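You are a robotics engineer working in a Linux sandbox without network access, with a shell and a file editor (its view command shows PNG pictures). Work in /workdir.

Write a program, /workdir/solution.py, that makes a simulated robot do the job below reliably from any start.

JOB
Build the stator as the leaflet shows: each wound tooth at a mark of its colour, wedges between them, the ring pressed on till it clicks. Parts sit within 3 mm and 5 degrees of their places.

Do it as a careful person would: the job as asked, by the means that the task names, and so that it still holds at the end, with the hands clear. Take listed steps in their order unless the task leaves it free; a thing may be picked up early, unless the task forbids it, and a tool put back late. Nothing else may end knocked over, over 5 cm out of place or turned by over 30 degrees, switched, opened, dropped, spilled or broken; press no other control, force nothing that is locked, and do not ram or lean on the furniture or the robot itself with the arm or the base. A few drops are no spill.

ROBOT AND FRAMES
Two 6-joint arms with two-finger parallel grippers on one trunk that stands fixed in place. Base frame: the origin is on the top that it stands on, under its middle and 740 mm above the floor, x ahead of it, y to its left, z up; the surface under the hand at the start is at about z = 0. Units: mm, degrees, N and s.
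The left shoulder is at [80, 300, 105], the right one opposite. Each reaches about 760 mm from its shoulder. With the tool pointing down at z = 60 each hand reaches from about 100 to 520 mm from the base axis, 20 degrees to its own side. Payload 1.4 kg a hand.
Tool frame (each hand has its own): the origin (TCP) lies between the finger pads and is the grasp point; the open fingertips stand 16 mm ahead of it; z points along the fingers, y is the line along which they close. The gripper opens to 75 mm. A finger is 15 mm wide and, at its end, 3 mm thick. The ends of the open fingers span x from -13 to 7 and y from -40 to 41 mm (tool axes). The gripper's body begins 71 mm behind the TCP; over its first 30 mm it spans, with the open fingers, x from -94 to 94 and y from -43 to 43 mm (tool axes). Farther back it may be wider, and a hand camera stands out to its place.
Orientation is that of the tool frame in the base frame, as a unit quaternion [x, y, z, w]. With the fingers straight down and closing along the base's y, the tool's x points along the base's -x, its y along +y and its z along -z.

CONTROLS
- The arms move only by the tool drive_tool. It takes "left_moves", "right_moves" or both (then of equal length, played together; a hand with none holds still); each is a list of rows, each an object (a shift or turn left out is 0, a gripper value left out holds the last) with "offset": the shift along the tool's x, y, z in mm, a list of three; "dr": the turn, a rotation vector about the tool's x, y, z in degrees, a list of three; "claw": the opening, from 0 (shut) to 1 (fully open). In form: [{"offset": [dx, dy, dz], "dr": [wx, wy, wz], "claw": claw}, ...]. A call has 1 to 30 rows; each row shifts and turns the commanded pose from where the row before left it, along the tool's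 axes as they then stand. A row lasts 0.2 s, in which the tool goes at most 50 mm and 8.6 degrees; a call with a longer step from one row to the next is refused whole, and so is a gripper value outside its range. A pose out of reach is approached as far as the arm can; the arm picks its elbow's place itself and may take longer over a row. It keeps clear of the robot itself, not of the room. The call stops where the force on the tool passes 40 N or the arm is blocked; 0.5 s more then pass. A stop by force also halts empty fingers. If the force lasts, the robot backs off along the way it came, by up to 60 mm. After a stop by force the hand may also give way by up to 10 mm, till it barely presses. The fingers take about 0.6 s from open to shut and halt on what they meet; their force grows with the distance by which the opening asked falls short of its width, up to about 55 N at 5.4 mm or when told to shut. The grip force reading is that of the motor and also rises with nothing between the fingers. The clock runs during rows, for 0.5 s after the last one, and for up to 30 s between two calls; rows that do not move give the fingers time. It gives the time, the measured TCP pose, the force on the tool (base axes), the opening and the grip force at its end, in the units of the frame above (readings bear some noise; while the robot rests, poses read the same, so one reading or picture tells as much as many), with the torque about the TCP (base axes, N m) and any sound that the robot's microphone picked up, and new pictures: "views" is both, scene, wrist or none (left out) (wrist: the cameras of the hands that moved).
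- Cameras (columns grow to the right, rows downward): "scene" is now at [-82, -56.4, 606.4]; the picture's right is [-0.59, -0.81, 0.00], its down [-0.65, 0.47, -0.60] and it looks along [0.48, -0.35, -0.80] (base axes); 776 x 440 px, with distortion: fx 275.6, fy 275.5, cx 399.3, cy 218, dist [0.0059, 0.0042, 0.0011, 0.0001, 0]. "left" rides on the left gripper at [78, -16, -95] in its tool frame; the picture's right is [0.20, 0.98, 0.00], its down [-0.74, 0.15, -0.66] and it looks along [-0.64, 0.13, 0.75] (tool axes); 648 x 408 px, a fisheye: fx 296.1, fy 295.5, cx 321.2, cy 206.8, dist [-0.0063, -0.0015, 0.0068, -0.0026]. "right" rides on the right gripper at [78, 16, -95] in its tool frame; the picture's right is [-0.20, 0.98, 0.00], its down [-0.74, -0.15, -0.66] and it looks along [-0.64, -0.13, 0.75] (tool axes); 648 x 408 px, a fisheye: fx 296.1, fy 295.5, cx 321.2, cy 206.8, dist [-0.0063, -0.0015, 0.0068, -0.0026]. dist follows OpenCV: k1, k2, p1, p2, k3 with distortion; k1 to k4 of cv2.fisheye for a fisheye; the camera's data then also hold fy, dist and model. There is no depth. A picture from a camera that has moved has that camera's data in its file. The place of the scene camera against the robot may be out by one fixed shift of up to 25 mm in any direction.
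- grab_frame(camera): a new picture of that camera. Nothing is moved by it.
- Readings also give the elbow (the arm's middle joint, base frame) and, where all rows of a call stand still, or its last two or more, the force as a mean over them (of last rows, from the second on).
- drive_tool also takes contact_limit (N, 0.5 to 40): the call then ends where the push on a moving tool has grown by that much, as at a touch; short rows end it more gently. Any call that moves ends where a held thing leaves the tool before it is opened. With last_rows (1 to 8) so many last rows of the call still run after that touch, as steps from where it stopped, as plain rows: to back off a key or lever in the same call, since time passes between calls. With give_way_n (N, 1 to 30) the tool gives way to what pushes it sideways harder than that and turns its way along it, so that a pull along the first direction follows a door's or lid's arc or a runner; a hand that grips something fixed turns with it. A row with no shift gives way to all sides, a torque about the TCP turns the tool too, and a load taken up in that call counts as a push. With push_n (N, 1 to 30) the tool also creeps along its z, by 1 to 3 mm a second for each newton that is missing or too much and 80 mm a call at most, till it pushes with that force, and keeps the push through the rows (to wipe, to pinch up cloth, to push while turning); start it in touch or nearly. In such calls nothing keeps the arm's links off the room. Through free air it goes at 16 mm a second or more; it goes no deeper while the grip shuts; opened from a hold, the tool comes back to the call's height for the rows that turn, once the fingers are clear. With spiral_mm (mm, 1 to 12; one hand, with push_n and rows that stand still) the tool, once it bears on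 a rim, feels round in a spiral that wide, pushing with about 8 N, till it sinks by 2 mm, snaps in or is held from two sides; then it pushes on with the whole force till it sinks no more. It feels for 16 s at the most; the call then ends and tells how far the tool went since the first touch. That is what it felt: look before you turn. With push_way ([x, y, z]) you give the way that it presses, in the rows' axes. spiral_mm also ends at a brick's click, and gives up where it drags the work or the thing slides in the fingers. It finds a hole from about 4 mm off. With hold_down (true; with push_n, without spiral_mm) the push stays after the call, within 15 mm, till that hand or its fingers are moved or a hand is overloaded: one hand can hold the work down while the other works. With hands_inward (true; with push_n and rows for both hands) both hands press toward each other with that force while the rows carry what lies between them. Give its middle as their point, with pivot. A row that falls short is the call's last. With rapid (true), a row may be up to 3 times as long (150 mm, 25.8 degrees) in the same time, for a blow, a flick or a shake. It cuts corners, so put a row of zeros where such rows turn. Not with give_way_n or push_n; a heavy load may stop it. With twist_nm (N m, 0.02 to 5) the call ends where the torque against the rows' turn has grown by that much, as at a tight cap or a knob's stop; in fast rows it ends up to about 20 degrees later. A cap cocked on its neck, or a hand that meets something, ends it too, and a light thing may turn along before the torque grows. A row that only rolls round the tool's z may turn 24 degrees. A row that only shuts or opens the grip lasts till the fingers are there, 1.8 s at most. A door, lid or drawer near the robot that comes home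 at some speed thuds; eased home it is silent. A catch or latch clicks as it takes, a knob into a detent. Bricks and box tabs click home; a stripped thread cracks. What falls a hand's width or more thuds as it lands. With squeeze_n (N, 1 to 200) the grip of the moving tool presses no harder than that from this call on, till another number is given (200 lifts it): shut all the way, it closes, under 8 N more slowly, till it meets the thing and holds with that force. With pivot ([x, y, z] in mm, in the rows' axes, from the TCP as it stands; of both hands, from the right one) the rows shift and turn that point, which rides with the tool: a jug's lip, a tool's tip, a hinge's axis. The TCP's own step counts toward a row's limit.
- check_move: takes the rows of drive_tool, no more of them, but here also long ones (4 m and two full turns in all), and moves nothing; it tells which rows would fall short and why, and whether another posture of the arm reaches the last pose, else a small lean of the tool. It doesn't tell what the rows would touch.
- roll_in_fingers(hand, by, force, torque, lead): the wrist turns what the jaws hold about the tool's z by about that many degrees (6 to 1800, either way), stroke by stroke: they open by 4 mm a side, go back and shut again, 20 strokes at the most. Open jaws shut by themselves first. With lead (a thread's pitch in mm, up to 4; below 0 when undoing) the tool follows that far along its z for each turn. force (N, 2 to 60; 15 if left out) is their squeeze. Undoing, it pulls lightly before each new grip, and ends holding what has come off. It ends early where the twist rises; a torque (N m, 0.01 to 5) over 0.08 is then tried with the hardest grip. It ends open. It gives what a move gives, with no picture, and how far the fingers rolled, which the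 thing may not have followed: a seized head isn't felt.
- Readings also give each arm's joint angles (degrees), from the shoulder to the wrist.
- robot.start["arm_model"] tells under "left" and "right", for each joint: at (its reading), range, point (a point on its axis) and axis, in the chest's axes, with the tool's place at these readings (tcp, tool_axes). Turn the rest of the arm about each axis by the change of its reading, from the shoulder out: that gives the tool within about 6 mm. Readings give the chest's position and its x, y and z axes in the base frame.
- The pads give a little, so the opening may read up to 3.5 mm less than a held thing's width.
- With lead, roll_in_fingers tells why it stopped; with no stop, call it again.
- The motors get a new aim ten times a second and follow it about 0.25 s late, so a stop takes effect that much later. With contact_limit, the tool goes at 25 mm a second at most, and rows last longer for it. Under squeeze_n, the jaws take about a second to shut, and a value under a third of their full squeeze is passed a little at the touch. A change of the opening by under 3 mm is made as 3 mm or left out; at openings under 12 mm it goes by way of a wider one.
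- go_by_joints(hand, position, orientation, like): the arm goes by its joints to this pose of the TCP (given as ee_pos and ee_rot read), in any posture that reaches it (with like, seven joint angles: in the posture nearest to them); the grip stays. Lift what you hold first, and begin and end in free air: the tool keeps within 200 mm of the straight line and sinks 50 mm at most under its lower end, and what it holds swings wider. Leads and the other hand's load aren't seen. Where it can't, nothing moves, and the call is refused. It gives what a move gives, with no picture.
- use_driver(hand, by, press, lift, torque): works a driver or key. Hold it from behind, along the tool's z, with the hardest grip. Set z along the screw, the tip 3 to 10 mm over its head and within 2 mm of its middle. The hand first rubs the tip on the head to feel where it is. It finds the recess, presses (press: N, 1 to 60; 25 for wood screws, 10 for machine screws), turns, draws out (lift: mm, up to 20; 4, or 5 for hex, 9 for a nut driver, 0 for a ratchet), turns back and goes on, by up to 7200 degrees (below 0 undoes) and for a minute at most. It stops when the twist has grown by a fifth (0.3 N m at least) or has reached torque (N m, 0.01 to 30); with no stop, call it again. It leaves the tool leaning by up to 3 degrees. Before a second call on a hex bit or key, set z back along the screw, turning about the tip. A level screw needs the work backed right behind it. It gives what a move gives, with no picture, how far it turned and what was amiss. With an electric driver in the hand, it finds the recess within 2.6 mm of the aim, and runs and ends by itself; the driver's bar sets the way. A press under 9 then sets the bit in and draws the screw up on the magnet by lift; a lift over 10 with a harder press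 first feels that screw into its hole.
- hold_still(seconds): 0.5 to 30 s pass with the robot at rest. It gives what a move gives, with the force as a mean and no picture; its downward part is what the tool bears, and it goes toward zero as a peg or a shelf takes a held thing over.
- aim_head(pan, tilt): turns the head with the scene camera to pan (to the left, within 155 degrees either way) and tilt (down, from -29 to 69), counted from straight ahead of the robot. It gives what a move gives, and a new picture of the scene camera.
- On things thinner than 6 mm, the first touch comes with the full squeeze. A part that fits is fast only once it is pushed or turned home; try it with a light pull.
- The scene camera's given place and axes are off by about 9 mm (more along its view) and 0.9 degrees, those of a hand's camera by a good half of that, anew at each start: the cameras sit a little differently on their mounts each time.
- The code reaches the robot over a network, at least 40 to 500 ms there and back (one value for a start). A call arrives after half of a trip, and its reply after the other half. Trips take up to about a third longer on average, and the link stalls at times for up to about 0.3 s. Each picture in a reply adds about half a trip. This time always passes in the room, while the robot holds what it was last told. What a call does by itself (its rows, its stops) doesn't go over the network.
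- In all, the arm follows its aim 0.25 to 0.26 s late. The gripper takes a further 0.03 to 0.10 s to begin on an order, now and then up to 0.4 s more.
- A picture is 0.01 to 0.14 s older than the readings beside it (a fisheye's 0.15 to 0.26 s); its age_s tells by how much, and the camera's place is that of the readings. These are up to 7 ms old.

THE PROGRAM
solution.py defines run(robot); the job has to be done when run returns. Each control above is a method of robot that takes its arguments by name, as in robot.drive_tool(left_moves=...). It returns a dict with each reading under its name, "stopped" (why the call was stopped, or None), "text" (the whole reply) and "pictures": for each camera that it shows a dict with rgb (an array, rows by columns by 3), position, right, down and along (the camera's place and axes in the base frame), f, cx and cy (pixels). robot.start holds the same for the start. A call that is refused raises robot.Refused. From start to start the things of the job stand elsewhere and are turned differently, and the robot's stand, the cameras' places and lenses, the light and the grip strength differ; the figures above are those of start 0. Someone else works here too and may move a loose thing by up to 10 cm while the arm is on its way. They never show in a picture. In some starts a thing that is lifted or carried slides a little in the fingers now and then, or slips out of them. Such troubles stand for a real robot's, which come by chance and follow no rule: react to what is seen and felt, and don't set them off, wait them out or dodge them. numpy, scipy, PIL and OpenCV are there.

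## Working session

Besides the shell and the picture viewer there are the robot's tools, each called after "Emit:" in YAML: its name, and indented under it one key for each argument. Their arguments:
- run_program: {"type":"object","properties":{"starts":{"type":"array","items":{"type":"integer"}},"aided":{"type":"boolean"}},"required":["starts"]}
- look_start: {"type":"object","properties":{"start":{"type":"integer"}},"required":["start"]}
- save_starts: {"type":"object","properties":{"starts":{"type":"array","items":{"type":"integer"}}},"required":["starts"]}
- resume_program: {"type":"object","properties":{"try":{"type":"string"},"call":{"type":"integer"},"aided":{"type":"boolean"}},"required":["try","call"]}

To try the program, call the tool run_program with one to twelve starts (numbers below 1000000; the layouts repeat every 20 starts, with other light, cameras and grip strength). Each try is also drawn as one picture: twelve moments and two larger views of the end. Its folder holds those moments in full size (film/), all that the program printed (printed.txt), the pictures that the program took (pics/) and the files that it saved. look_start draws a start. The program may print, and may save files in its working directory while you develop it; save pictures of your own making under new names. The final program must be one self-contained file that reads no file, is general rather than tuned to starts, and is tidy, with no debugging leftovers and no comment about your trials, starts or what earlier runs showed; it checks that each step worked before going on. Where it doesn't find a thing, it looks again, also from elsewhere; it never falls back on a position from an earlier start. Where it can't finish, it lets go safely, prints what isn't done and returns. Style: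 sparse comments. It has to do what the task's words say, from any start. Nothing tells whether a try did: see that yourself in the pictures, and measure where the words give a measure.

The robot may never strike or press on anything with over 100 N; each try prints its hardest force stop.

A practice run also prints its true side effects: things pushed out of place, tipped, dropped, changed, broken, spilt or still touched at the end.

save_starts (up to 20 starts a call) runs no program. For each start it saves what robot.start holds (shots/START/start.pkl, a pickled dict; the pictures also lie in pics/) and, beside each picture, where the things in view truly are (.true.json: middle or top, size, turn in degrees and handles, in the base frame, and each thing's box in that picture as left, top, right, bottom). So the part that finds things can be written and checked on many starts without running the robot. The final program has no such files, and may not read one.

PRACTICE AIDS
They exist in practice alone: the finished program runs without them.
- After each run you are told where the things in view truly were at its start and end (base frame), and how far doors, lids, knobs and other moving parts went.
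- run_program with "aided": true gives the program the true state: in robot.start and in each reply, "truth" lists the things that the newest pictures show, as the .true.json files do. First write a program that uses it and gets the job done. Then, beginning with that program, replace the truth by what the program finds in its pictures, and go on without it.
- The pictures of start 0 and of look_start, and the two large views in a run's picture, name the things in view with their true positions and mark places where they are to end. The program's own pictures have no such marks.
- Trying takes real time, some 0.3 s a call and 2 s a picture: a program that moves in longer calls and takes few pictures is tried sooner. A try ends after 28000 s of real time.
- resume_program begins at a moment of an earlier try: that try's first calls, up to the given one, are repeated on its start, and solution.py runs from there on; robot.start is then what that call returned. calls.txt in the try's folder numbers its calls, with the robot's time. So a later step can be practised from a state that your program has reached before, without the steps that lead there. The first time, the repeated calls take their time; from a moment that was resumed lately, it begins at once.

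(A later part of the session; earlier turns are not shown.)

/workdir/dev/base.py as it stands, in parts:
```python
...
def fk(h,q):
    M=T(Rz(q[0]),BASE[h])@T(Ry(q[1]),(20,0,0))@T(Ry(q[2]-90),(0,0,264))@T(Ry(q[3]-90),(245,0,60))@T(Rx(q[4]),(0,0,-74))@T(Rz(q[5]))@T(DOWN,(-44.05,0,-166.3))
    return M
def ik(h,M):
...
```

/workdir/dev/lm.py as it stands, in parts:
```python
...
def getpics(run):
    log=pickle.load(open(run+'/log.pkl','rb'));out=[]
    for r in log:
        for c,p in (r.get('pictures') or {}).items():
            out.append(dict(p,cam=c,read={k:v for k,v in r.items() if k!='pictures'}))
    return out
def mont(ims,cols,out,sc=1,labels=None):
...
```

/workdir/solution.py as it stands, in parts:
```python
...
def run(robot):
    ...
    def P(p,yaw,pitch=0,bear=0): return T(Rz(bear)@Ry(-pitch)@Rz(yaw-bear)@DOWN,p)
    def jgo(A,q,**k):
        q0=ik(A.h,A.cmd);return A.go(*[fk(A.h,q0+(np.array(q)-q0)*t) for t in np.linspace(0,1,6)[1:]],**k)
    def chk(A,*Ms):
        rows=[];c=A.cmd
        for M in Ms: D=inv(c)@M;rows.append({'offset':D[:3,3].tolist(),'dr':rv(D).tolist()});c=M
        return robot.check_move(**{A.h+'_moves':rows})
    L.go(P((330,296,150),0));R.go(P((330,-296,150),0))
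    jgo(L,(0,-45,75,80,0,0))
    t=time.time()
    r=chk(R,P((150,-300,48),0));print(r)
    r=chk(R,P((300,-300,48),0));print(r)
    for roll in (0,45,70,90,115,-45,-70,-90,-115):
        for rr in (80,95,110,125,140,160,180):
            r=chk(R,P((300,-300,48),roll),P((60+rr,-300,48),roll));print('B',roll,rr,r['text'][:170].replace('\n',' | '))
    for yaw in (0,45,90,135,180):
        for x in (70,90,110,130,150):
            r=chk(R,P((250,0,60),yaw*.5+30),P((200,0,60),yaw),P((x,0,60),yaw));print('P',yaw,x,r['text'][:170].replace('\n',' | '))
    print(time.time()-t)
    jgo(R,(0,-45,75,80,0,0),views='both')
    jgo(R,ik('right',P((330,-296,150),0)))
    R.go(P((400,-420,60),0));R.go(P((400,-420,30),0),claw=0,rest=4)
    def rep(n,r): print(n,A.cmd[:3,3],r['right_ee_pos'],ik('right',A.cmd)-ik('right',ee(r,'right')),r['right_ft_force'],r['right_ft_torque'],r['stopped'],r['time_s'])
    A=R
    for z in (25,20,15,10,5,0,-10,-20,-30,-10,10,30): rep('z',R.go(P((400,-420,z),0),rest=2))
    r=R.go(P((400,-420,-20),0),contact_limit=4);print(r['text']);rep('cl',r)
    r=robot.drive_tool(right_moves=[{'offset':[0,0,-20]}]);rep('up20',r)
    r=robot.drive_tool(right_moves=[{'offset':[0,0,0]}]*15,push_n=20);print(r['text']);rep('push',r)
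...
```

```bash
cd /workdir; cat dev/vis.py; cat dev/models0.py; cat dev/lm.py; cat dev/fitfinger.py; cat dev/dry.py
```

```text
from lm import *
from scipy.spatial import ConvexHull
NONE,RED,YELLOW,BLUE,CREAM,WOOD,COPPER,GREY,MAT,DARK,HAND=range(11)
class Shape:
    def __init__(s,solids,spacing=2.0):
        planes,s.first,s.mat,pts,tan,ref=[],[],[],[],[],[];off=0
        for V,m in solids:
            V=np.asarray(V,float);h=ConvexHull(V)
            s.first.append(len(planes));s.mat.append(m)
            planes+=list(np.unique(h.equations.round(4),axis=0))
            for i,nb in enumerate(h.neighbors):
                for k,j in enumerate(nb):
                    if j>i and h.equations[i,:3]@h.equations[j,:3]<0.9995:
                        a,b=np.delete(h.simplices[i],k);L=np.linalg.norm(V[b]-V[a]);n=int(round(L/spacing+.1))
                        for t in (np.arange(n)+.5)/max(n,1):
                            pts.append(V[a]+t*(V[b]-V[a]));tan.append((V[b]-V[a])/L);ref.append((a+off,b+off,t))
            off+=len(V)
        s.planes=np.array(planes,np.float32);s.mat=np.array(s.mat);s.pts=np.array(pts);s.tan=np.array(tan);s.ref=np.array(ref)
        s.V=np.vstack([v for v,_ in solids]);s.mid=(s.V.min(0)+s.V.max(0))/2;s.rad=np.linalg.norm(s.V-s.mid,axis=1).max()
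def cast(D,bodies):
    depth=np.full(len(D),np.inf);mat=np.zeros(len(D),int);who=np.full(len(D),-1)
    for k,(sh,M) in enumerate(bodies):
        c=tf(M,sh.mid);i=np.flatnonzero(c@c-np.maximum(D@c,0)**2<sh.rad**2)
        if not len(i): continue
        den=(D[i]@M[:3,:3]).astype(np.float32)@sh.planes[:,:3].T;den[den==0]=1e-9
        t=-(sh.planes[:,:3]@inv(M)[:3,3].astype(np.float32)+sh.planes[:,3])/den
        a=np.maximum.reduceat(np.where(den<0,t,0),sh.first,1);b=np.minimum.reduceat(np.where(den>0,t,np.inf),sh.first,1)
        a[a>=b]=np.inf;j=a.argmin(1);a=a.min(1);n=a<depth[i]
        depth[i[n]]=a[n];mat[i[n]]=sh.mat[j[n]];who[i[n]]=k
    return depth,mat,who
def unit(v): return v/np.linalg.norm(v,axis=-1,keepdims=True)
class View:
    def __init__(s,pic):
        s.pic=pic;f=pic['rgb'].astype(np.float32);g=cv2.GaussianBlur(f,(0,0),1.0)
        L=np.log(g+6);a=L[...,0]-L[...,1];b=L[...,2]-L[...,1]
        gr=(a<-.08)&(a>-.45)&(b<-.03)&(b>-.45)&(g[...,1]>40)
        s.cast=np.array([np.median(a[gr])+.18,np.median(b[gr])+.16]) if gr.sum()>500 else np.zeros(2)
        s.rgb=f;g=cv2.GaussianBlur(f,(0,0),.7);L=np.log(g+6)
        a=L[...,0]-L[...,1]-s.cast[0];b=L[...,2]-L[...,1]-s.cast[1];s.a,s.b=a.astype(np.float32),b.astype(np.float32)
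        st=lambda x,w:np.clip(.5+x/w,0,1).astype(np.float32)
        v=g.max(2);lit=st(v-22,14)
        s.p={RED:st(a-.45,.25)*st(b+.08+.3*a,.2)*lit,YELLOW:st(-b-.62,.3)*st(-b*.3-a+.05,.2)*lit,BLUE:st(b-a-.4,.3)*st(b-.12,.15)*lit,
             COPPER:st(a-.3,.2)*st(-b-.08-.3*a,.2)*st(a+.3*b-.05,.2),
             CREAM:st(-b-.15,.1)*st(b+.62,.2)*st(a+.07,.08)*st(.18-a,.1)*st(v-55,30),WOOD:st(a-.18,.1)*st(.6-a,.2)*st(-b-.2,.1),
             MAT:st(-a-.09,.1)*st(-b-.06,.1)*lit}
        s.p[GREY]=st(.14-np.hypot(a,b),.12)
        s.p[DARK]=s.p[GREY]*st(95-v,30)
    def sample(s,im,uv): return cv2.remap(im,np.ascontiguousarray(uv[...,0],np.float32),np.ascontiguousarray(uv[...,1],np.float32),cv2.INTER_LINEAR)
    def inside(s,uv,m=4):
        H,W=s.rgb.shape[:2];ok=(uv[...,0]>m)&(uv[...,0]<W-1-m)&(uv[...,1]>m)&(uv[...,1]<H-1-m)
        if s.pic['model']=='fisheye': ok&=np.hypot(uv[...,0]-s.pic['cx'],uv[...,1]-s.pic['cy'])<315-m
        return ok
    def outline(s,sh,M,others,keys,ground=NONE,width=2.0):
        P=tf(M,sh.pts);Tn=sh.tan@M[:3,:3].T;dist=np.linalg.norm(P,axis=1);D=P/dist[:,None];N=np.cross(D,Tn);sn=np.linalg.norm(N,axis=1)
        i=np.flatnonzero(s.inside(project(s.pic,P))&(sn>.25)&(P[:,2]>0));bodies=[(sh,M)]+list(others);N=N/(sn[:,None]+1e-9);f=s.pic['f']
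        d,m,w=(x.reshape(2,-1) for x in cast(unit(np.vstack([D[i]+N[i]*e/f for e in (-.15,.15)])),bodies))
        key=np.isin(m,keys)&(np.abs(d-dist[i])<1.0)
        ok=(m[0]!=m[1])&key.any(0)&(d.min(0)>dist[i]-1.0)&(m!=HAND).all(0);i,m,key=i[ok],m[:,ok],key[:,ok]
        m2=cast(unit(np.vstack([D[i]+N[i]*e/f for e in (-width,width)])),bodies)[1].reshape(2,-1)
        ok=((m2==m)|(~key&(m2!=m[::-1])&(m2!=HAND))).all(0);i,m,key=i[ok],m[:,ok],key[:,ok]
        sg=np.where(key[0],1,-1);mi=np.where(key[0],m[0],m[1]);mo=np.where(key[0],m[1],m[0]);mo[mo==NONE]=ground
        return i,N[i]*sg[:,None]@M[:3,:3],mi,mo
    def edges(s,P,Tn,N,mi,mo,reach):
        uv=project(s.pic,P);t=unit(project(s.pic,P+.1*Tn)-uv);n=t[:,::-1]*[1,-1];n*=np.sign(((project(s.pic,P+.1*N)-uv)*n).sum(1))[:,None]
        K=int(2*reach)+7;off=np.arange(-K,K+1)*.5;G=uv[:,None]+off[None,:,None]*n[:,None]
        prof=lambda im,k:(s.sample(im,G[k]-t[k,None])+s.sample(im,G[k])+s.sample(im,G[k]+t[k,None]))/3
        pi=np.zeros(G.shape[:2],np.float32);po=pi.copy()
        for m in np.unique(mi): pi[mi==m]=prof(s.p[m],mi==m)
        for m in np.unique(mo):
            if m in s.p: po[mo==m]=prof(s.p[m],mo==m)
        ker=np.array([[1,1,1,.5,0,-.5,-1,-1,-1]],np.float32)/3.5
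        step=cv2.filter2D(pi,-1,ker);sc=(step*(1-.5*cv2.filter2D(po,-1,ker)))*np.exp(-.5*(off/(1.2*reach))**2);sc[:,:7]=sc[:,-7:]=0
        j=sc.argmax(1);r=np.arange(len(j));j=j.clip(7,2*K-7);w=np.clip(step[r,j]*2.5-.4,0,1)*s.inside(G[r,j],2)
        C=prof(s.rgb,slice(None))[r[:,None],j[:,None]+np.arange(-6,7)]
        dc=C[:,1:4].mean(1)-C[:,-4:-1].mean(1);y=(C*dc[:,None]).sum(2);g=y[:,:-2]-y[:,2:]
        k=g[:,1:-1].argmax(1)+1;a,b,c=g[r,k-1],g[r,k],g[r,k+1]
        e=off[j]+.5*(k-5+np.clip(.5*(a-c)/np.minimum(a-2*b+c,-1e-6),-.5,.5))
        return uv+e[:,None]*n,n,w
    def fit(s,sh,M,others,keys,prior=None,reaches=(8,5,3,2),ground=NONE):
        """prior: (pose, sigmas[6]) in the shape's axes, mm and degrees."""
        M0,sig=prior if prior is not None else (M,(30,30,30,20,20,20));W0=1/np.array(sig,float)**2
        for it,reach in enumerate(reaches):
            i,N,mi,mo=s.outline(sh,M,others(M) if callable(others) else others,keys,ground)
            if len(i)<8: return None
            X=sh.pts[i];R=M[:3,:3];q,n,w=s.edges(tf(M,X),sh.tan[i]@R.T,N@R.T,mi,mo,reach)
            for k in range(4):
                P=tf(M,X);e=((project(s.pic,P)-q)*n).sum(1)
                g=np.stack([((project(s.pic,P+.01*M[:3,a])-q)*n).sum(1)-e for a in range(3)],1)*100
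                J=np.c_[g,np.radians(np.cross(X,g))];c=max(.5,reach*.6/(k+1));ww=w/(1+(e/c)**2)/max(1.,c)**2
                Dm=inv(M0)@M;x0=np.r_[Dm[:3,3],rv(Dm)];H=J.T@(J*ww[:,None])+np.diag(W0)
                x=-np.linalg.solve(H,J.T@(ww*e)+W0*x0);M=M@T(rm(x[3:]),x[:3])
        e=((project(s.pic,tf(M,X))-q)*n).sum(1);good=w*(np.abs(e)<1)
        return dict(M=M,score=good.sum()/len(i),n=len(i),sd=np.sqrt(np.diag(np.linalg.inv(H))),H=H,i=i,q=q,nrm=n,w=w,e=e,uv=project(s.pic,tf(M,X)))
def draw(v,fits,sc=3,box=None,gamma=.7):
    im=cv2.resize((255*(v.pic['rgb']/255.)**gamma).astype(np.uint8),None,fx=sc,fy=sc,interpolation=cv2.INTER_CUBIC)
    al=[]
    for f in fits:
        if f is None: continue
        al.append(f['uv'])
        for u,w,e in zip(f['uv'],f['w'],f['e']): cv2.circle(im,tuple(np.round((u+.5)*sc-.5).astype(int)),1,(0,255,255) if w>.3 and abs(e)<1 else (255,0,255),-1)
    if box is None: return im
    if isinstance(box,int):
        c=np.vstack(al);c=(c.min(0)+c.max(0))/2;H,W=v.rgb.shape[:2];x=int(np.clip(c[0]-box/2,0,W-box));y=int(np.clip(c[1]-box/2,0,H-box));box=(x,y,x+box,y+box)
    return im[box[1]*sc:box[3]*sc,box[0]*sc:box[2]*sc]
def box(x0,x1,y0,y1,z0,z1): return np.array([[x,y,z] for x in (x0,x1) for y in (y0,y1) for z in (z0,z1)],float)
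def taper(x0,x1,w0,w1,z0,z1): return np.array([[x,s*w,z] for x,w in ((x0,w0),(x1,w1)) for s in (-1,1) for z in (z0,z1)],float)
def rounded(x,w,z0,z1,r,n=3,rz=None):
    a=np.linspace(0,np.pi/2,n+1);rz=rz or r
    return np.array([[x,s*(w-r+r*np.cos(t)),z+u*rz*(np.sin(t)-1)] for s in (-1,1) for z,u in ((z0,-1),(z1,1)) for t in a])
def disc(r,z0,z1,n=36,r1=None): return np.array([[q*np.cos(a),q*np.sin(a),z] for a in np.arange(n)*2*np.pi/n for z,q in ((z0,r),(z1,r1 or r))])
from vis import *
HP=dict(rm0=82.5,rm1=88,wm=7,h=54,ro=88,rf=108,hf=6,rb0=92,rb1=103,wb=7,ri=73,floor=6)
def housing(p):
    S=[(disc(p['rf'],0,p['hf'],72),GREY)]
    for k in range(9):
        R=Rz(40*k).T;m=(RED,YELLOW,BLUE)[k%3]
        a=np.radians(np.linspace(-20,20,9));w=p['ri']*np.tan(np.radians(20))
        S.append((np.array([[x,y,z] for x,y in list(zip(p['ro']*np.cos(a),p['ro']*np.sin(a)))+[(p['ri'],-w),(p['ri'],w)] for z in (p['hf'],p['h'])])@R,GREY))
        S.append((box(p['rm0'],p['rm1'],-p['wm'],p['wm'],p['h']-.1,p['h']+.1)@R,m))
        S.append((box(p['rb0'],p['rb1'],-p['wb'],p['wb'],p['hf']-.1,p['hf']+.1)@R,m))
    return S
TP=dict(H=68,s0=-19.5,f0=-16,f1=-13.5,b0=7,b1=9.5,d1=19.5,ws0=12,ws1=13,wf=13.5,wb=19,wt=8,wc0=12,wc1=17.5,zc=1.,rc=8,rz=8,r=4,z0=9,z1=59,wd0=4,wd1=7.5)
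def tooth(p,m):
    H=p['H']
    return [(np.vstack([rounded(p['f0'],p['wf'],0,H,p['r']),rounded(p['f1'],p['wf'],0,H,p['r'])]),m),
      (np.vstack([rounded(p['b0'],p['wb'],0,H,p['r']),rounded(p['b1'],p['wb'],0,H,p['r'])]),m),
      (box(p['f1'],p['b0'],-p['wt'],p['wt'],0,H),m),
      (np.vstack([rounded(p['f1'],p['wc0'],p['zc'],H-p['zc'],p['rc'],4,p['rz']),rounded(p['b0'],p['wc1'],p['zc'],H-p['zc'],p['rc'],4,p['rz'])]),COPPER),
      (taper(p['s0'],p['f0'],p['ws0'],p['ws1'],p['z0'],p['z1']),GREY),(taper(p['b1'],p['d1'],p['wd0'],p['wd1'],p['z0'],p['z1']),GREY)]
TP=dict(H=68,s0=-19.0,f0=-14.5,f1=-12.5,b0=7.5,b1=9.5,sh=10.5,d1=19.5,ws0=13.8,ws1=8,wf=13.3,wb=18.2,wt=7,wc0=12.8,wc1=17.6,zc=.6,rc=9,rz=9,r=3.7,z0=14,z1=54,wd0=4,wd1=7,wsh=7)
def tooth(p,m):
    H=p['H']
    return [(np.vstack([rounded(p['f0'],p['wf'],0,H,p['r']),rounded(p['f1'],p['wf'],0,H,p['r'])]),m),
      (np.vstack([rounded(p['b0'],p['wb'],0,H,p['r']),rounded(p['b1'],p['wb'],0,H,p['r'])]),m),
      (box(p['f1'],p['b0'],-p['wt'],p['wt'],0,H),m),
      (np.vstack([rounded(p['f1'],p['wc0'],p['zc'],H-p['zc'],p['wc0']-p['wt'],4,p['rz']),rounded(p['b0'],p['wc1'],p['zc'],H-p['zc'],p['wc1']-p['wt'],4,p['rc'])]),COPPER),
      (taper(p['s0'],p['f0'],p['ws0'],p['ws1'],p['z0'],p['z1']),GREY),(box(p['b1'],p['sh'],-p['wsh'],p['wsh'],p['z0'],p['z1']),GREY),(taper(p['sh'],p['d1'],p['wd0'],p['wd1'],p['z0'],p['z1']),GREY)]
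WP=dict(w0=2,w1=5,x0=-12,x1=12,cx=2,cz=3,H=78,rh=28,rx=78,ry=60,px=52,py=40)
def wedge(p):
    xc=p['x0']+p['cx'];wc=p['w0']+(p['w1']-p['w0'])*p['cx']/24
    return np.vstack([taper(p['x0'],p['x1'],p['w0'],p['w1'],0,p['H']-p['cz']),[[x,s*w,p['H']] for x,w in ((xc,wc),(p['x1'],p['w1'])) for s in (-1,1)]])
def rack(p):
    return [(box(-p['rx'],p['rx'],-p['ry'],p['ry'],0,p['rh']),WOOD)]+[(wedge(p)+[i*p['px'],j*p['py'],6],CREAM) for i in (-1,0,1) for j in (-1,0,1)]
RP=dict(ri=72,ro=87,h=10)
def ring(p,n=36):
    a=np.arange(n+1)*2*np.pi/n
    return [(np.array([[r*np.cos(t),r*np.sin(t),z] for t in a[k:k+2] for r in (p['ri'],p['ro']) for z in (0,p['h'])]),GREY) for k in range(n)]
FP=dict(z0=16,xa0=-4,xb0=3,yi0=0,yo0=1.5,z1=-8,xa1=-10,xb1=8,yi1=.3,yo1=7,z2=-45,xa2=-22,xb2=22,yi2=3,yo2=28)
def fingers(p,w,m=DARK):
    lv=lambda k,s:[[x,s*(w/2+y),p['z%d'%k]] for x in (p['xa%d'%k],p['xb%d'%k]) for y in (p['yi%d'%k],p['yo%d'%k])]
    return [(np.array(lv(k,s)+lv(k+1,s)),m) for s in (-1,1) for k in (0,1)]
import sys; sys.path.insert(0,'/workdir/dev')
from base import *
def getpics(run):
    log=pickle.load(open(run+'/log.pkl','rb'));out=[]
    for r in log:
        for c,p in (r.get('pictures') or {}).items():
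            out.append(dict(p,cam=c,read={k:v for k,v in r.items() if k!='pictures'}))
    return out
def mont(ims,cols,out,sc=1,labels=None):
    o=[]
    for i,im in enumerate(ims):
        im=np.ascontiguousarray(im[:,:,::-1]) if im.ndim==3 else cv2.cvtColor(im,cv2.COLOR_GRAY2BGR)
        if sc!=1: im=cv2.resize(im,None,fx=sc,fy=sc,interpolation=cv2.INTER_CUBIC if sc>1 else cv2.INTER_AREA)
        cv2.putText(im,str(labels[i] if labels is not None else i),(3,14),0,.5,(255,0,255),1);o.append(im)
    H=max(i.shape[0] for i in o);W=max(i.shape[1] for i in o)
    o=[cv2.copyMakeBorder(i,0,H-i.shape[0],0,W-i.shape[1],0) for i in o]
    while len(o)%cols: o.append(np.zeros_like(o[0]))
    cv2.imwrite(out,np.vstack([np.hstack(o[i:i+cols]) for i in range(0,len(o),cols)]))
from ba import *
from models0 import *
G=[]
for s in [1,4,9,11,13,16,19,6]:
    P=getpics(f'/workdir/runs/006_start{s}')
    for k in (0,4):
        h=P[k]['cam'];M0=inv(camT(P[k]))@ee(P[k]['read'],h)
        U,_,Vt=np.linalg.svd(M0[:3,:3]);M0[:3,:3]=U@Vt
        G.append(dict(M0=M0,M=M0.copy(),vs=[(View(p),p['read'][h+'_width']) for p in P[k:k+3]],name=(s,h)))
par=dict(FP);free=[k for k in FP if k not in('z0','z2')]
for rd,reach in enumerate((14,12,8,6,4,3,2,2)):
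    obs=[]
    for g in G:
        o=[]
        for v,w in g['vs']:
            sh=Shape(fingers(par,w));M=g['M'];i,N,mi,mo=v.outline(sh,M,[],[DARK],MAT)
            k=sh.pts[i,2]>-38;i,N,mi,mo=i[k],N[k],mi[k],mo[k]
            q,n,wt=v.edges(tf(M,sh.pts[i]),sh.tan[i]@M[:3,:3].T,N@M[:3,:3].T,mi,mo,reach);o.append((sh.ref[i],q,n,wt))
        obs.append(o)
    def res(x,det=False):
        p=dict(par);p.update(zip(free,x));out=[];D=[]
        for n,(g,o) in enumerate(zip(G,obs)):
            d=x[len(free)+6*n:][:6];M=g['M']@T(rm(d[3:]),d[:3]);E=inv(M)@g['M0'];dc=inv(M)[:3,3]-inv(g['M0'])[:3,3];out.append(np.r_[dc/3,rv(E)/.3]*.5);D.append([])
            for (v,w),(ref,q,nn,wt) in zip(g['vs'],o):
                V=np.vstack([a for a,_ in fingers(p,w)]);a,b,t=ref.T;X=V[a.astype(int)]*(1-t[:,None])+V[b.astype(int)]*t[:,None]
                uv=project(v.pic,tf(M,X));e=((uv-q)*nn).sum(1);out.append(e*np.sqrt(wt));D[-1].append(dict(uv=uv,w=wt,e=e))
        out.append([(p[k]-FP[k])/15 for k in free])
        return D if det else np.concatenate(out)
    s=least_squares(res,np.r_[[par[k] for k in free],np.zeros(6*len(G))],loss='soft_l1' if rd<4 else 'cauchy',f_scale=max(.5,reach/4),max_nfev=5)
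    D=res(s.x,True);par.update(zip(free,s.x))
    for n,g in enumerate(G): d=s.x[len(free)+6*n:][:6];g['M']=g['M']@T(rm(d[3:]),d[:3])
print({k:round(float(v),2) for k,v in par.items()})
for g,d in zip(G,D): print(g['name'],inv(g['M'])[:3,3]-inv(g['M0'])[:3,3],rv(inv(g['M'])@g['M0']),[round(float(np.mean((f['w']>.3)&(abs(f['e'])<1))),2) for f in d])
mont([draw(G[a]['vs'][b][0],[D[a][b]],2,(130,130,530,340)) for a,b in ((0,0),(4,1),(7,0),(11,2))],2,'a.png')
pickle.dump({g['name']:inv(g['M']) for g in G},open('mount.pkl','wb')); print(np.mean([inv(g['M'])[:3,3]-inv(g['M0'])[:3,3] for g in G],0))
import sys; sys.path.insert(0,'/workdir/dev'); sys.path.insert(0,'/workdir')
from base import *
import solution
class Fake:
    start=pickle.load(open('/workdir/shots/16/start.pkl','rb'))
    def drive_tool(s,**k): return s.start
    def grab_frame(s,**k): return s.start
import os; os.chdir('/tmp'); solution.run(Fake())
```

```bash
cd /workdir; python - <<'E'
import re
s=open('solution.py').read()
s=s.replace("jgo(L,(0,-45,75,80,0,0))","jgo(L,(0,-25,60,85,0,0))").replace("jgo(R,(0,-45,75,80,0,0),views='both')","jgo(R,(0,-25,60,85,0,0),views='both')")
open('solution.py','w').write(s)
import sys; sys.path.insert(0,'dev')
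from base import *
for q in [(0,-25,60,85,0,0),(0,-35,60,85,0,0),(0,-20,50,85,0,0),(0,-45,75,80,0,0)]:
    M=fk('left',q);print(M[:3,3],ik('left',M))
E
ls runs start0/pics
```

```text
[245.89 300.   421.07] [  0. -25.  60.  85.  -0.   0.]
[188.48 300.   445.08] [ 180.    -16.76   63.8   202.96   -0.   -180.  ]
[259.41 300.   453.78] [  0. -20.  50.  85.  -0.   0.]
[174.6  300.   410.27] [ 180.    -21.58   78.71  192.87   -0.   -180.  ]
runs:
002_start1
003_start16
004_start15
005_start16
006_start1
006_start11
006_start13
006_start16
006_start19
006_start4
006_start6
006_start9
007_start9

start0/pics:
000_left.json
000_left.png
000_right.json
000_right.png
000_scene.json
000_scene.png
```

View /workdir/start0/pics/000_scene.png

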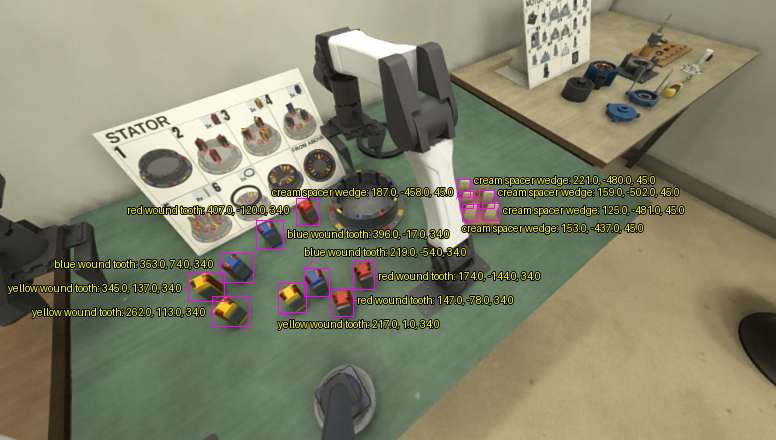

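Emit:
run_program:
  starts: [9]
  aided: true

```text
start 9: the program ran to its end; ended at 53 s after 115 calls; force stops 0; side effects: none; picture: runs/008_start9/film.png
truly, at the start (base frame, mm): red wound tooth middle [464.0, 248.0, 34.0], turned -18.0 degrees; yellow wound tooth middle [166.0, 438.0, 34.0], turned 47.0 degrees; blue wound tooth middle [410.0, 405.0, 34.0], turned 13.0 degrees; red wound tooth middle [150.0, 331.0, 34.0], turned 15.0 degrees; yellow wound tooth middle [329.0, 519.0, 34.0], turned 8.0 degrees; blue wound tooth middle [450.0, 487.0, 34.0], turned -9.0 degrees; red wound tooth middle [261.0, 314.0, 34.0], turned -23.0 degrees; yellow wound tooth middle [293.0, 417.0, 34.0], turned -68.0 degrees; blue wound tooth middle [447.0, 345.0, 34.0], turned 12.0 degrees; cream spacer wedge middle [189.0, -37.0, 45.0], turned -116.0 degrees; cream spacer wedge middle [167.0, -84.0, 45.0], turned -116.0 degrees; cream spacer wedge middle [144.0, -131.0, 45.0], turned -116.0 degrees; cream spacer wedge middle [225.0, -54.0, 45.0], turned -116.0 degrees; cream spacer wedge middle [203.0, -101.0, 45.0], turned -116.0 degrees; cream spacer wedge middle [181.0, -148.0, 45.0], turned -116.0 degrees; cream spacer wedge middle [261.0, -72.0, 45.0], turned -116.0 degrees
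truly, at the end (base frame, mm): red wound tooth middle [464.0, 248.0, 34.0], turned -18.0 degrees; yellow wound tooth middle [166.0, 438.0, 34.0], turned 47.0 degrees; blue wound tooth middle [410.0, 405.0, 34.0], turned 13.0 degrees; red wound tooth middle [150.0, 331.0, 34.0], turned 15.0 degrees; yellow wound tooth middle [329.0, 519.0, 34.0], turned 8.0 degrees; blue wound tooth middle [450.0, 487.0, 34.0], turned -9.0 degrees; red wound tooth middle [261.0, 314.0, 34.0], turned -23.0 degrees; yellow wound tooth middle [293.0, 417.0, 34.0], turned -68.0 degrees; blue wound tooth middle [447.0, 345.0, 34.0], turned 12.0 degrees; cream spacer wedge middle [189.0, -37.0, 45.0], turned -116.0 degrees; cream spacer wedge middle [167.0, -84.0, 45.0], turned -116.0 degrees; cream spacer wedge middle [144.0, -131.0, 45.0], turned -116.0 degrees; cream spacer wedge middle [225.0, -54.0, 45.0], turned -116.0 degrees; cream spacer wedge middle [203.0, -101.0, 45.0], turned -116.0 degrees; cream spacer wedge middle [181.0, -148.0, 45.0], turned -116.0 degrees; cream spacer wedge middle [261.0, -72.0, 45.0], turned -116.0 degrees
elbow: [-30.0, 300.0, 344.9]
right_ee_pos: [399.9, -419.1, 16.6]
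right_ee_rot: [-0.001, 1.0, -0.002, 0.004]
right_ft_force: [-1.5, 0.8, -0.1]
right_ft_torque: [0.05, 0.04, 0.0]
right_width: 0.0
right_grip_force: 42.3
right_joint angles: [-17.2, 31.6, 0.0, 88.9, 59.0, 90.1, -17.3]
right_elbow: [211.0, -347.0, 330.1]
right joints allow a turn about the tool's z of: [140.0, -100.0]
chest position: [-0.0, -0.0, 105.0]
chest axes: [[1.0, 0.0, 0.0], [0.0, 1.0, 0.0], [0.0, 0.0, 1.0]]
head pan, tilt: [7.4, 56.0]
stopped in row 2 (right hand): the force on the tool changed by as much as was asked; the commanded pose now lies on the row's line, as far along as the tool got
cl [ 400. -420.  -20.] [399.9, -419.1, 16.6] [-0.16  3.37  3.52 -6.38  0.08  0.05] [-1.5, 0.8, -0.1] [0.05, 0.04, 0.0] stopped in row 2 (right hand): the force on the tool changed by as much as was asked; the commanded pose now lies on the row's line, as far along as the tool got 45.8
up20 [ 400. -420.  -20.] [395.8, -417.5, 27.9] [ -0.17   3.48   5.72 -10.29  -0.02   0.05] [-0.5, -0.1, -2.0] [-0.04, -0.04, -0.01] None 46.7
time_s: 50.3
left_ee_pos: [249.0, 299.3, 420.1]
left_ee_rot: [0.001, 0.867, -0.002, 0.498]
left_ft_force: [0.1, -0.4, 0.0]
left_mean force: [0.09, -0.12, -0.16]
left_ft_torque: [0.01, 0.0, 0.01]
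left_width: 75.0
left_grip_force: 0.1
left_joint angles: [-0.3, -24.5, 0.0, 60.0, 84.8, 89.5, -0.2]
left_elbow: [-30.0, 300.0, 344.9]
right_ee_pos: [401.6, -419.9, 14.2]
right_ee_rot: [-0.001, 1.0, -0.003, 0.01]
right_ft_force: [2.6, -0.2, 18.1]
right_mean force: [1.67, 0.15, 11.04]
right_ft_torque: [0.09, 0.13, 0.01]
right_width: 0.0
right_grip_force: 41.9
right_joint angles: [-17.2, 31.4, 0.0, 89.7, 57.6, 90.0, -17.3]
right_elbow: [210.1, -346.9, 329.9]
right joints allow a turn about the tool's z of: [140.0, -100.0]
chest position: [-0.0, -0.0, 105.0]
chest axes: [[1.0, 0.0, 0.0002], [0.0, 1.0, -0.0003], [-0.0002, 0.0003, 1.0]]
head pan, tilt: [7.4, 56.0]
push [ 400. -420.  -20.] [401.6, -419.9, 14.2] [-0.09  3.46  2.91 -5.18 -0.01 -0.03] [2.6, -0.2, 18.1] [0.09, 0.13, 0.01] None 50.3
after [ 400. -420.  -20.] [401.6, -419.9, 14.2] [-0.09  3.46  2.91 -5.18 -0.01 -0.03] [2.3, 0.2, 17.9] [0.04, 0.12, -0.01] None 51.2
up20 [ 400. -420.  -20.] [401.5, -419.6, 15.2] [-0.12  3.57  2.98 -5.36 -0.01  0.01] [-0.6, 1.7, 8.4] [0.05, 0.07, -0.01] None 52.0
up40 [ 400. -420.  -20.] [395.9, -417.9, 32.8] [ -0.12   3.94   6.2  -10.98   0.02   0.12] [-1.1, 0.7, -1.6] [-0.01, -0.01, -0.01] None 52.9
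```

```bash
cd /workdir; cut -c1-260 runs/008_start9/printed.txt | grep -v '^left_\|^right_\|^chest\|^head' | head -130
```

```text
{'stopped': None, 'text': "right hand would fall short: row 1 (row 1: the arm would meet the robot's body; short by 50.0 mm and 0.0 degrees; no clear posture reaches the last pose from here; it does with the tool turned by [-30.0, 0.0, 0.0] degrees about the b
{'stopped': None, 'text': 'every row is in reach', 'every row is in reach': '', 'truth': [{'name': 'red wound tooth', 'centre': [464.0, 248.0, 34.0], 'size': [39.0, 38.0, 68.0], 'yaw': -18.0, 'tilt': 0, 'foot_top_z': [0.0, 68.0]}, {'name': 'yellow wound tooth'
B 0 80 right hand would fall short: row 2 (row 2: the arm would meet the robot's body; short by 75.0 mm and 0.0 degrees; no clear posture reaches the last pose from here; it doe
B 0 95 right hand would fall short: row 2 (row 2: the arm would meet the robot's body; short by 59.0 mm and 0.0 degrees; no clear posture reaches the last pose from here; it doe
B 0 110 right hand would fall short: row 2 (row 2: the arm would meet the robot's body; short by 45.0 mm and 0.0 degrees; no clear posture reaches the last pose from here; it doe
B 0 125 right hand would fall short: row 2 (row 2: the arm would meet the robot's body; short by 30.0 mm and 0.0 degrees; no clear posture reaches the last pose from here; it doe
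B 0 140 right hand would fall short: row 2 (row 2: the arm would meet the robot's body; short by 15.0 mm and 0.0 degrees; no clear posture reaches the last pose from here; it doe
B 0 160 every row is in reach
B 0 180 every row is in reach
B 45 80 right hand would fall short: row 2 (row 2: the arm would meet the robot's body; short by 35.0 mm and 0.0 degrees; no clear posture reaches the last pose from here; it doe
B 45 95 right hand would fall short: row 2 (row 2: the arm would meet the robot's body; short by 21.0 mm and 0.0 degrees; no clear posture reaches the last pose from here; it doe
B 45 110 right hand would fall short: row 2 (row 2: the arm would meet the robot's body; short by 5.0 mm and 0.0 degrees; no clear posture reaches the last pose from here; it does
B 45 125 every row is in reach
B 45 140 every row is in reach
B 45 160 every row is in reach
B 45 180 every row is in reach
B 70 80 right hand would fall short: row 2 (row 2: the arm would meet the robot's body; short by 49.0 mm and 0.0 degrees; no clear posture reaches the last pose from here)
B 70 95 right hand would fall short: row 2 (row 2: the arm would meet the robot's body; short by 33.0 mm and 0.0 degrees; no clear posture reaches the last pose from here)
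B 70 110 right hand would fall short: row 2 (row 2: the arm would meet the robot's body; short by 19.0 mm and 0.0 degrees; no clear posture reaches the last pose from here; it doe
B 70 125 right hand would fall short: row 2 (row 2: the arm would meet the robot's body; short by 4.0 mm and 0.0 degrees; no clear posture reaches the last pose from here; it does
B 70 140 every row is in reach
B 70 160 every row is in reach
B 70 180 every row is in reach
B 90 80 right hand would fall short: row 2 (row 2: the arm would meet the robot's body; short by 50.0 mm and 0.0 degrees; no clear posture reaches the last pose from here)
B 90 95 right hand would fall short: row 2 (row 2: the arm would meet the robot's body; short by 36.0 mm and 0.0 degrees; no clear posture reaches the last pose from here)
B 90 110 right hand would fall short: row 2 (row 2: the arm would meet the robot's body; short by 20.0 mm and 0.0 degrees; no clear posture reaches the last pose from here; it doe
B 90 125 right hand would fall short: row 2 (row 2: the arm would meet the robot's body; short by 5.0 mm and 0.0 degrees; no clear posture reaches the last pose from here; it does
B 90 140 every row is in reach
B 90 160 every row is in reach
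B 90 180 every row is in reach
B 115 80 right hand would fall short: row 2 (row 2: the arm would meet the robot's body; short by 68.0 mm and 0.0 degrees; no clear posture reaches the last pose from here)
B 115 95 right hand would fall short: row 2 (row 2: the arm would meet the robot's body; short by 53.0 mm and 0.0 degrees; no clear posture reaches the last pose from here)
B 115 110 right hand would fall short: row 2 (row 2: the arm would meet the robot's body; short by 38.0 mm and 0.0 degrees; no clear posture reaches the last pose from here; it doe
B 115 125 right hand would fall short: row 2 (row 2: the arm would meet the robot's body; short by 22.0 mm and 0.0 degrees; no clear posture reaches the last pose from here; it doe
B 115 140 right hand would fall short: row 2 (row 2: the arm would meet the robot's body; short by 8.0 mm and 0.0 degrees; no clear posture reaches the last pose from here; it does
B 115 160 every row is in reach
B 115 180 every row is in reach
B -45 80 right hand would fall short: row 2 (row 2: the arm would meet the robot's body; short by 22.0 mm and 0.0 degrees; no clear posture reaches the last pose from here; it doe
B -45 95 right hand would fall short: row 2 (row 2: the arm would meet the robot's body; short by 8.0 mm and 0.0 degrees; no clear posture reaches the last pose from here; it does
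B -45 110 every row is in reach
B -45 125 every row is in reach
B -45 140 every row is in reach
B -45 160 every row is in reach
B -45 180 every row is in reach
B -70 80 right hand would fall short: row 2 (row 2: the arm would meet the robot's body; short by 48.0 mm and 0.0 degrees; no clear posture reaches the last pose from here)
B -70 95 right hand would fall short: row 2 (row 2: the arm would meet the robot's body; short by 32.0 mm and 0.0 degrees; no clear posture reaches the last pose from here)
B -70 110 right hand would fall short: row 2 (row 2: the arm would meet the robot's body; short by 18.0 mm and 0.0 degrees; no clear posture reaches the last pose from here; it doe
B -70 125 every row is in reach
B -70 140 every row is in reach
B -70 160 every row is in reach
B -70 180 every row is in reach
B -90 80 right hand would fall short: row 2 (row 2: the arm would meet the robot's body; short by 51.0 mm and 0.0 degrees; no clear posture reaches the last pose from here)
B -90 95 right hand would fall short: row 2 (row 2: the arm would meet the robot's body; short by 36.0 mm and 0.0 degrees; no clear posture reaches the last pose from here)
B -90 110 right hand would fall short: row 2 (row 2: the arm would meet the robot's body; short by 22.0 mm and 0.0 degrees; no clear posture reaches the last pose from here; it doe
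B -90 125 right hand would fall short: row 2 (row 2: the arm would meet the robot's body; short by 6.0 mm and 0.0 degrees; no clear posture reaches the last pose from here; it does
B -90 140 every row is in reach
B -90 160 every row is in reach
B -90 180 every row is in reach
B -115 80 right hand would fall short: row 2 (row 2: the arm would meet the robot's body; short by 66.0 mm and 0.0 degrees; no clear posture reaches the last pose from here)
B -115 95 right hand would fall short: row 2 (row 2: the arm would meet the robot's body; short by 51.0 mm and 0.0 degrees; no clear posture reaches the last pose from here)
B -115 110 right hand would fall short: row 2 (row 2: the arm would meet the robot's body; short by 37.0 mm and 0.0 degrees; no clear posture reaches the last pose from here; it doe
B -115 125 right hand would fall short: row 2 (row 2: the arm would meet the robot's body; short by 22.0 mm and 0.0 degrees; no clear posture reaches the last pose from here; it doe
B -115 140 right hand would fall short: row 2 (row 2: the arm would meet the robot's body; short by 6.0 mm and 0.0 degrees; no clear posture reaches the last pose from here; it does
B -115 160 every row is in reach
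B -115 180 every row is in reach
P 0 70 right hand would fall short: row 3 (row 3: the arm would meet the robot's body; short by 23.0 mm and 0.0 degrees; no clear posture reaches the last pose from here; it doe
P 0 90 right hand would fall short: row 3 (row 3: the arm would meet the robot's body; short by 3.0 mm and 0.0 degrees; no clear posture reaches the last pose from here; it does
P 0 110 every row is in reach
P 0 130 every row is in reach
P 0 150 every row is in reach
P 45 70 right hand would fall short: row 3 (row 3: the arm would meet the robot's body; short by 12.0 mm and 0.0 degrees; no clear posture reaches the last pose from here; it doe
P 45 90 every row is in reach
P 45 110 every row is in reach
P 45 130 every row is in reach
P 45 150 every row is in reach
P 90 70 right hand would fall short: row 3 (row 3: the arm would meet the robot's body; short by 24.0 mm and 0.0 degrees; no clear posture reaches the last pose from here)
P 90 90 right hand would fall short: row 3 (row 3: the arm would meet the robot's body; short by 5.0 mm and 0.0 degrees; no clear posture reaches the last pose from here; it does
P 90 110 every row is in reach
P 90 130 every row is in reach
P 90 150 every row is in reach
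P 135 70 right hand would fall short: row 3 (row 3: the arm would meet the robot's body; short by 43.0 mm and 0.0 degrees; no clear posture reaches the last pose from here; it doe
P 135 90 right hand would fall short: row 3 (row 3: the arm would meet the robot's body; short by 23.0 mm and 0.0 degrees; no clear posture reaches the last pose from here; it doe
P 135 110 every row is in reach
P 135 130 every row is in reach
P 135 150 every row is in reach
P 180 70 right hand would fall short: row 3 (row 3: the arm would meet the robot's body; short by 35.0 mm and 0.0 degrees; no clear posture reaches the last pose from here; it doe
P 180 90 right hand would fall short: row 3 (row 3: the arm would meet the robot's body; short by 15.0 mm and 0.0 degrees; no clear posture reaches the last pose from here; it doe
P 180 110 every row is in reach
P 180 130 every row is in reach
P 180 150 every row is in reach
10.745945453643799
z [ 400. -420.   25.] [401.2, -419.4, 30.4] [-0.14  0.9   0.   -0.07 -0.02  0.02] [0.0, -0.7, 1.7] [0.0, 0.04, 0.01] None 30.0
z [ 400. -420.   20.] [402.1, -419.7, 26.0] [-0.16  0.88  0.19 -0.09  0.06  0.05] [0.9, -0.4, 0.8] [0.01, 0.05, -0.02] None 31.3
z [ 400. -420.   15.] [402.0, -419.5, 20.4] [-0.19  0.9   0.02  0.06  0.06  0.07] [0.4, 0.1, 0.8] [0.02, -0.02, -0.01] None 32.5
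z [ 400. -420.   10.] [402.0, -419.7, 15.8] [-0.11  0.9   0.12 -0.07 -0.05  0.  ] [1.0, -0.4, 3.1] [0.0, 0.02, -0.01] None 33.8
z [ 400. -420.    5.] [402.1, -419.6, 15.5] [-0.18  1.25  0.69 -0.96  0.06  0.06] [1.9, -0.3, 5.6] [0.05, 0.05, 0.01] None 35.0
z [ 400. -420.    0.] [402.5, -419.7, 15.3] [-0.18  1.51  1.41 -1.95  0.06  0.07] [2.1, -1.1, 8.0] [0.08, 0.07, 0.02] None 36.4
z [ 400. -420.  -10.] [402.7, -419.2, 14.8] [-0.24  2.47  2.21 -3.49 -0.01  0.01] [2.3, -0.8, 13.1] [0.04, 0.11, 0.0] None 37.6
z [ 400. -420.  -20.] [402.2, -419.7, 14.1] [-0.14  3.8   2.44 -4.57 -0.04 -0.09] [1.2, -0.6, 17.5] [0.07, 0.13, 0.01] None 38.9
z [ 400. -420.  -30.] [402.2, -419.7, 13.6] [-0.17  4.82  3.14 -6.15  0.04 -0.06] [2.1, -0.4, 21.4] [0.06, 0.16, -0.01] None 40.2
z [ 400. -420.  -10.] [402.1, -419.6, 14.6] [-0.17  3.13  1.22 -2.54  0.04  0.06] [-0.9, 0.6, 12.7] [0.05, 0.04, 0.02] None 41.4
z [ 400. -420.   10.] [398.6, -418.3, 15.9] [-0.22  1.61 -1.    0.26  0.09  0.11] [-4.2, 1.3, 0.1] [-0.01, -0.01, -0.01] None 42.7
z [ 400. -420.   30.] [398.4, -418.4, 29.4] [-0.21  0.45 -0.83  0.42  0.11  0.09] [-1.9, 0.7, -0.9] [0.02, -0.01, -0.01] None 43.9
!! time_s: 45.8
right joints allow a turn about the tool's z of: [140.0, -100.0]
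stopped in row 2 (right hand): the force on the tool changed by as much as was asked; the commanded pose now lies on the row's line, as far along as the tool got
time_s: 45.8
right joints allow a turn about the tool's z of: [140.0, -100.0]
stopped in row 2 (right hand): the force on the tool changed by as much as was asked; the commanded pose now lies on the row's line, as far along as the tool got
cl [ 400. -420.  -20.] [399.9, -419.1, 16.6] [-0.16  3.37  3.52 -6.38  0.08  0.05] [-1.5, 0.8, -0.1] [0.05, 0.04, 0.0] stopped in row 2 (right hand): the force on the tool changed by as much as was asked; the commanded pose now lies on the row's line, as far a
up20 [ 400. -420.  -20.] [395.8, -417.5, 27.9] [ -0.17   3.48   5.72 -10.29  -0.02   0.05] [-0.5, -0.1, -2.0] [-0.04, -0.04, -0.01] None 46.7
time_s: 50.3
right joints allow a turn about the tool's z of: [140.0, -100.0]
push [ 400. -420.  -20.] [401.6, -419.9, 14.2] [-0.09  3.46  2.91 -5.18 -0.01 -0.03] [2.6, -0.2, 18.1] [0.09, 0.13, 0.01] None 50.3
after [ 400. -420.  -20.] [401.6, -419.9, 14.2] [-0.09  3.46  2.91 -5.18 -0.01 -0.03] [2.3, 0.2, 17.9] [0.04, 0.12, -0.01] None 51.2
up20 [ 400. -420.  -20.] [401.5, -419.6, 15.2] [-0.12  3.57  2.98 -5.36 -0.01  0.01] [-0.6, 1.7, 8.4] [0.05, 0.07, -0.01] None 52.0
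up40 [ 400. -420.  -20.] [395.9, -417.9, 32.8] [ -0.12   3.94   6.2  -10.98   0.02   0.12] [-1.1, 0.7, -1.6] [-0.01, -0.01, -0.01] None 52.9
```

```bash
cd /workdir; ls runs/008_start9/pics; python - <<'E'
import sys; sys.path.insert(0,'dev')
from lm import *
P=getpics('runs/008_start9');mont([p['rgb'] for p in P if p['cam']=='scene'],1,'a.png',1.5)
E
```

```text
000_left.json
000_left.png
000_right.json
000_right.png
000_scene.json
000_scene.png
097_right.json
097_right.png
097_scene.json
097_scene.png
```

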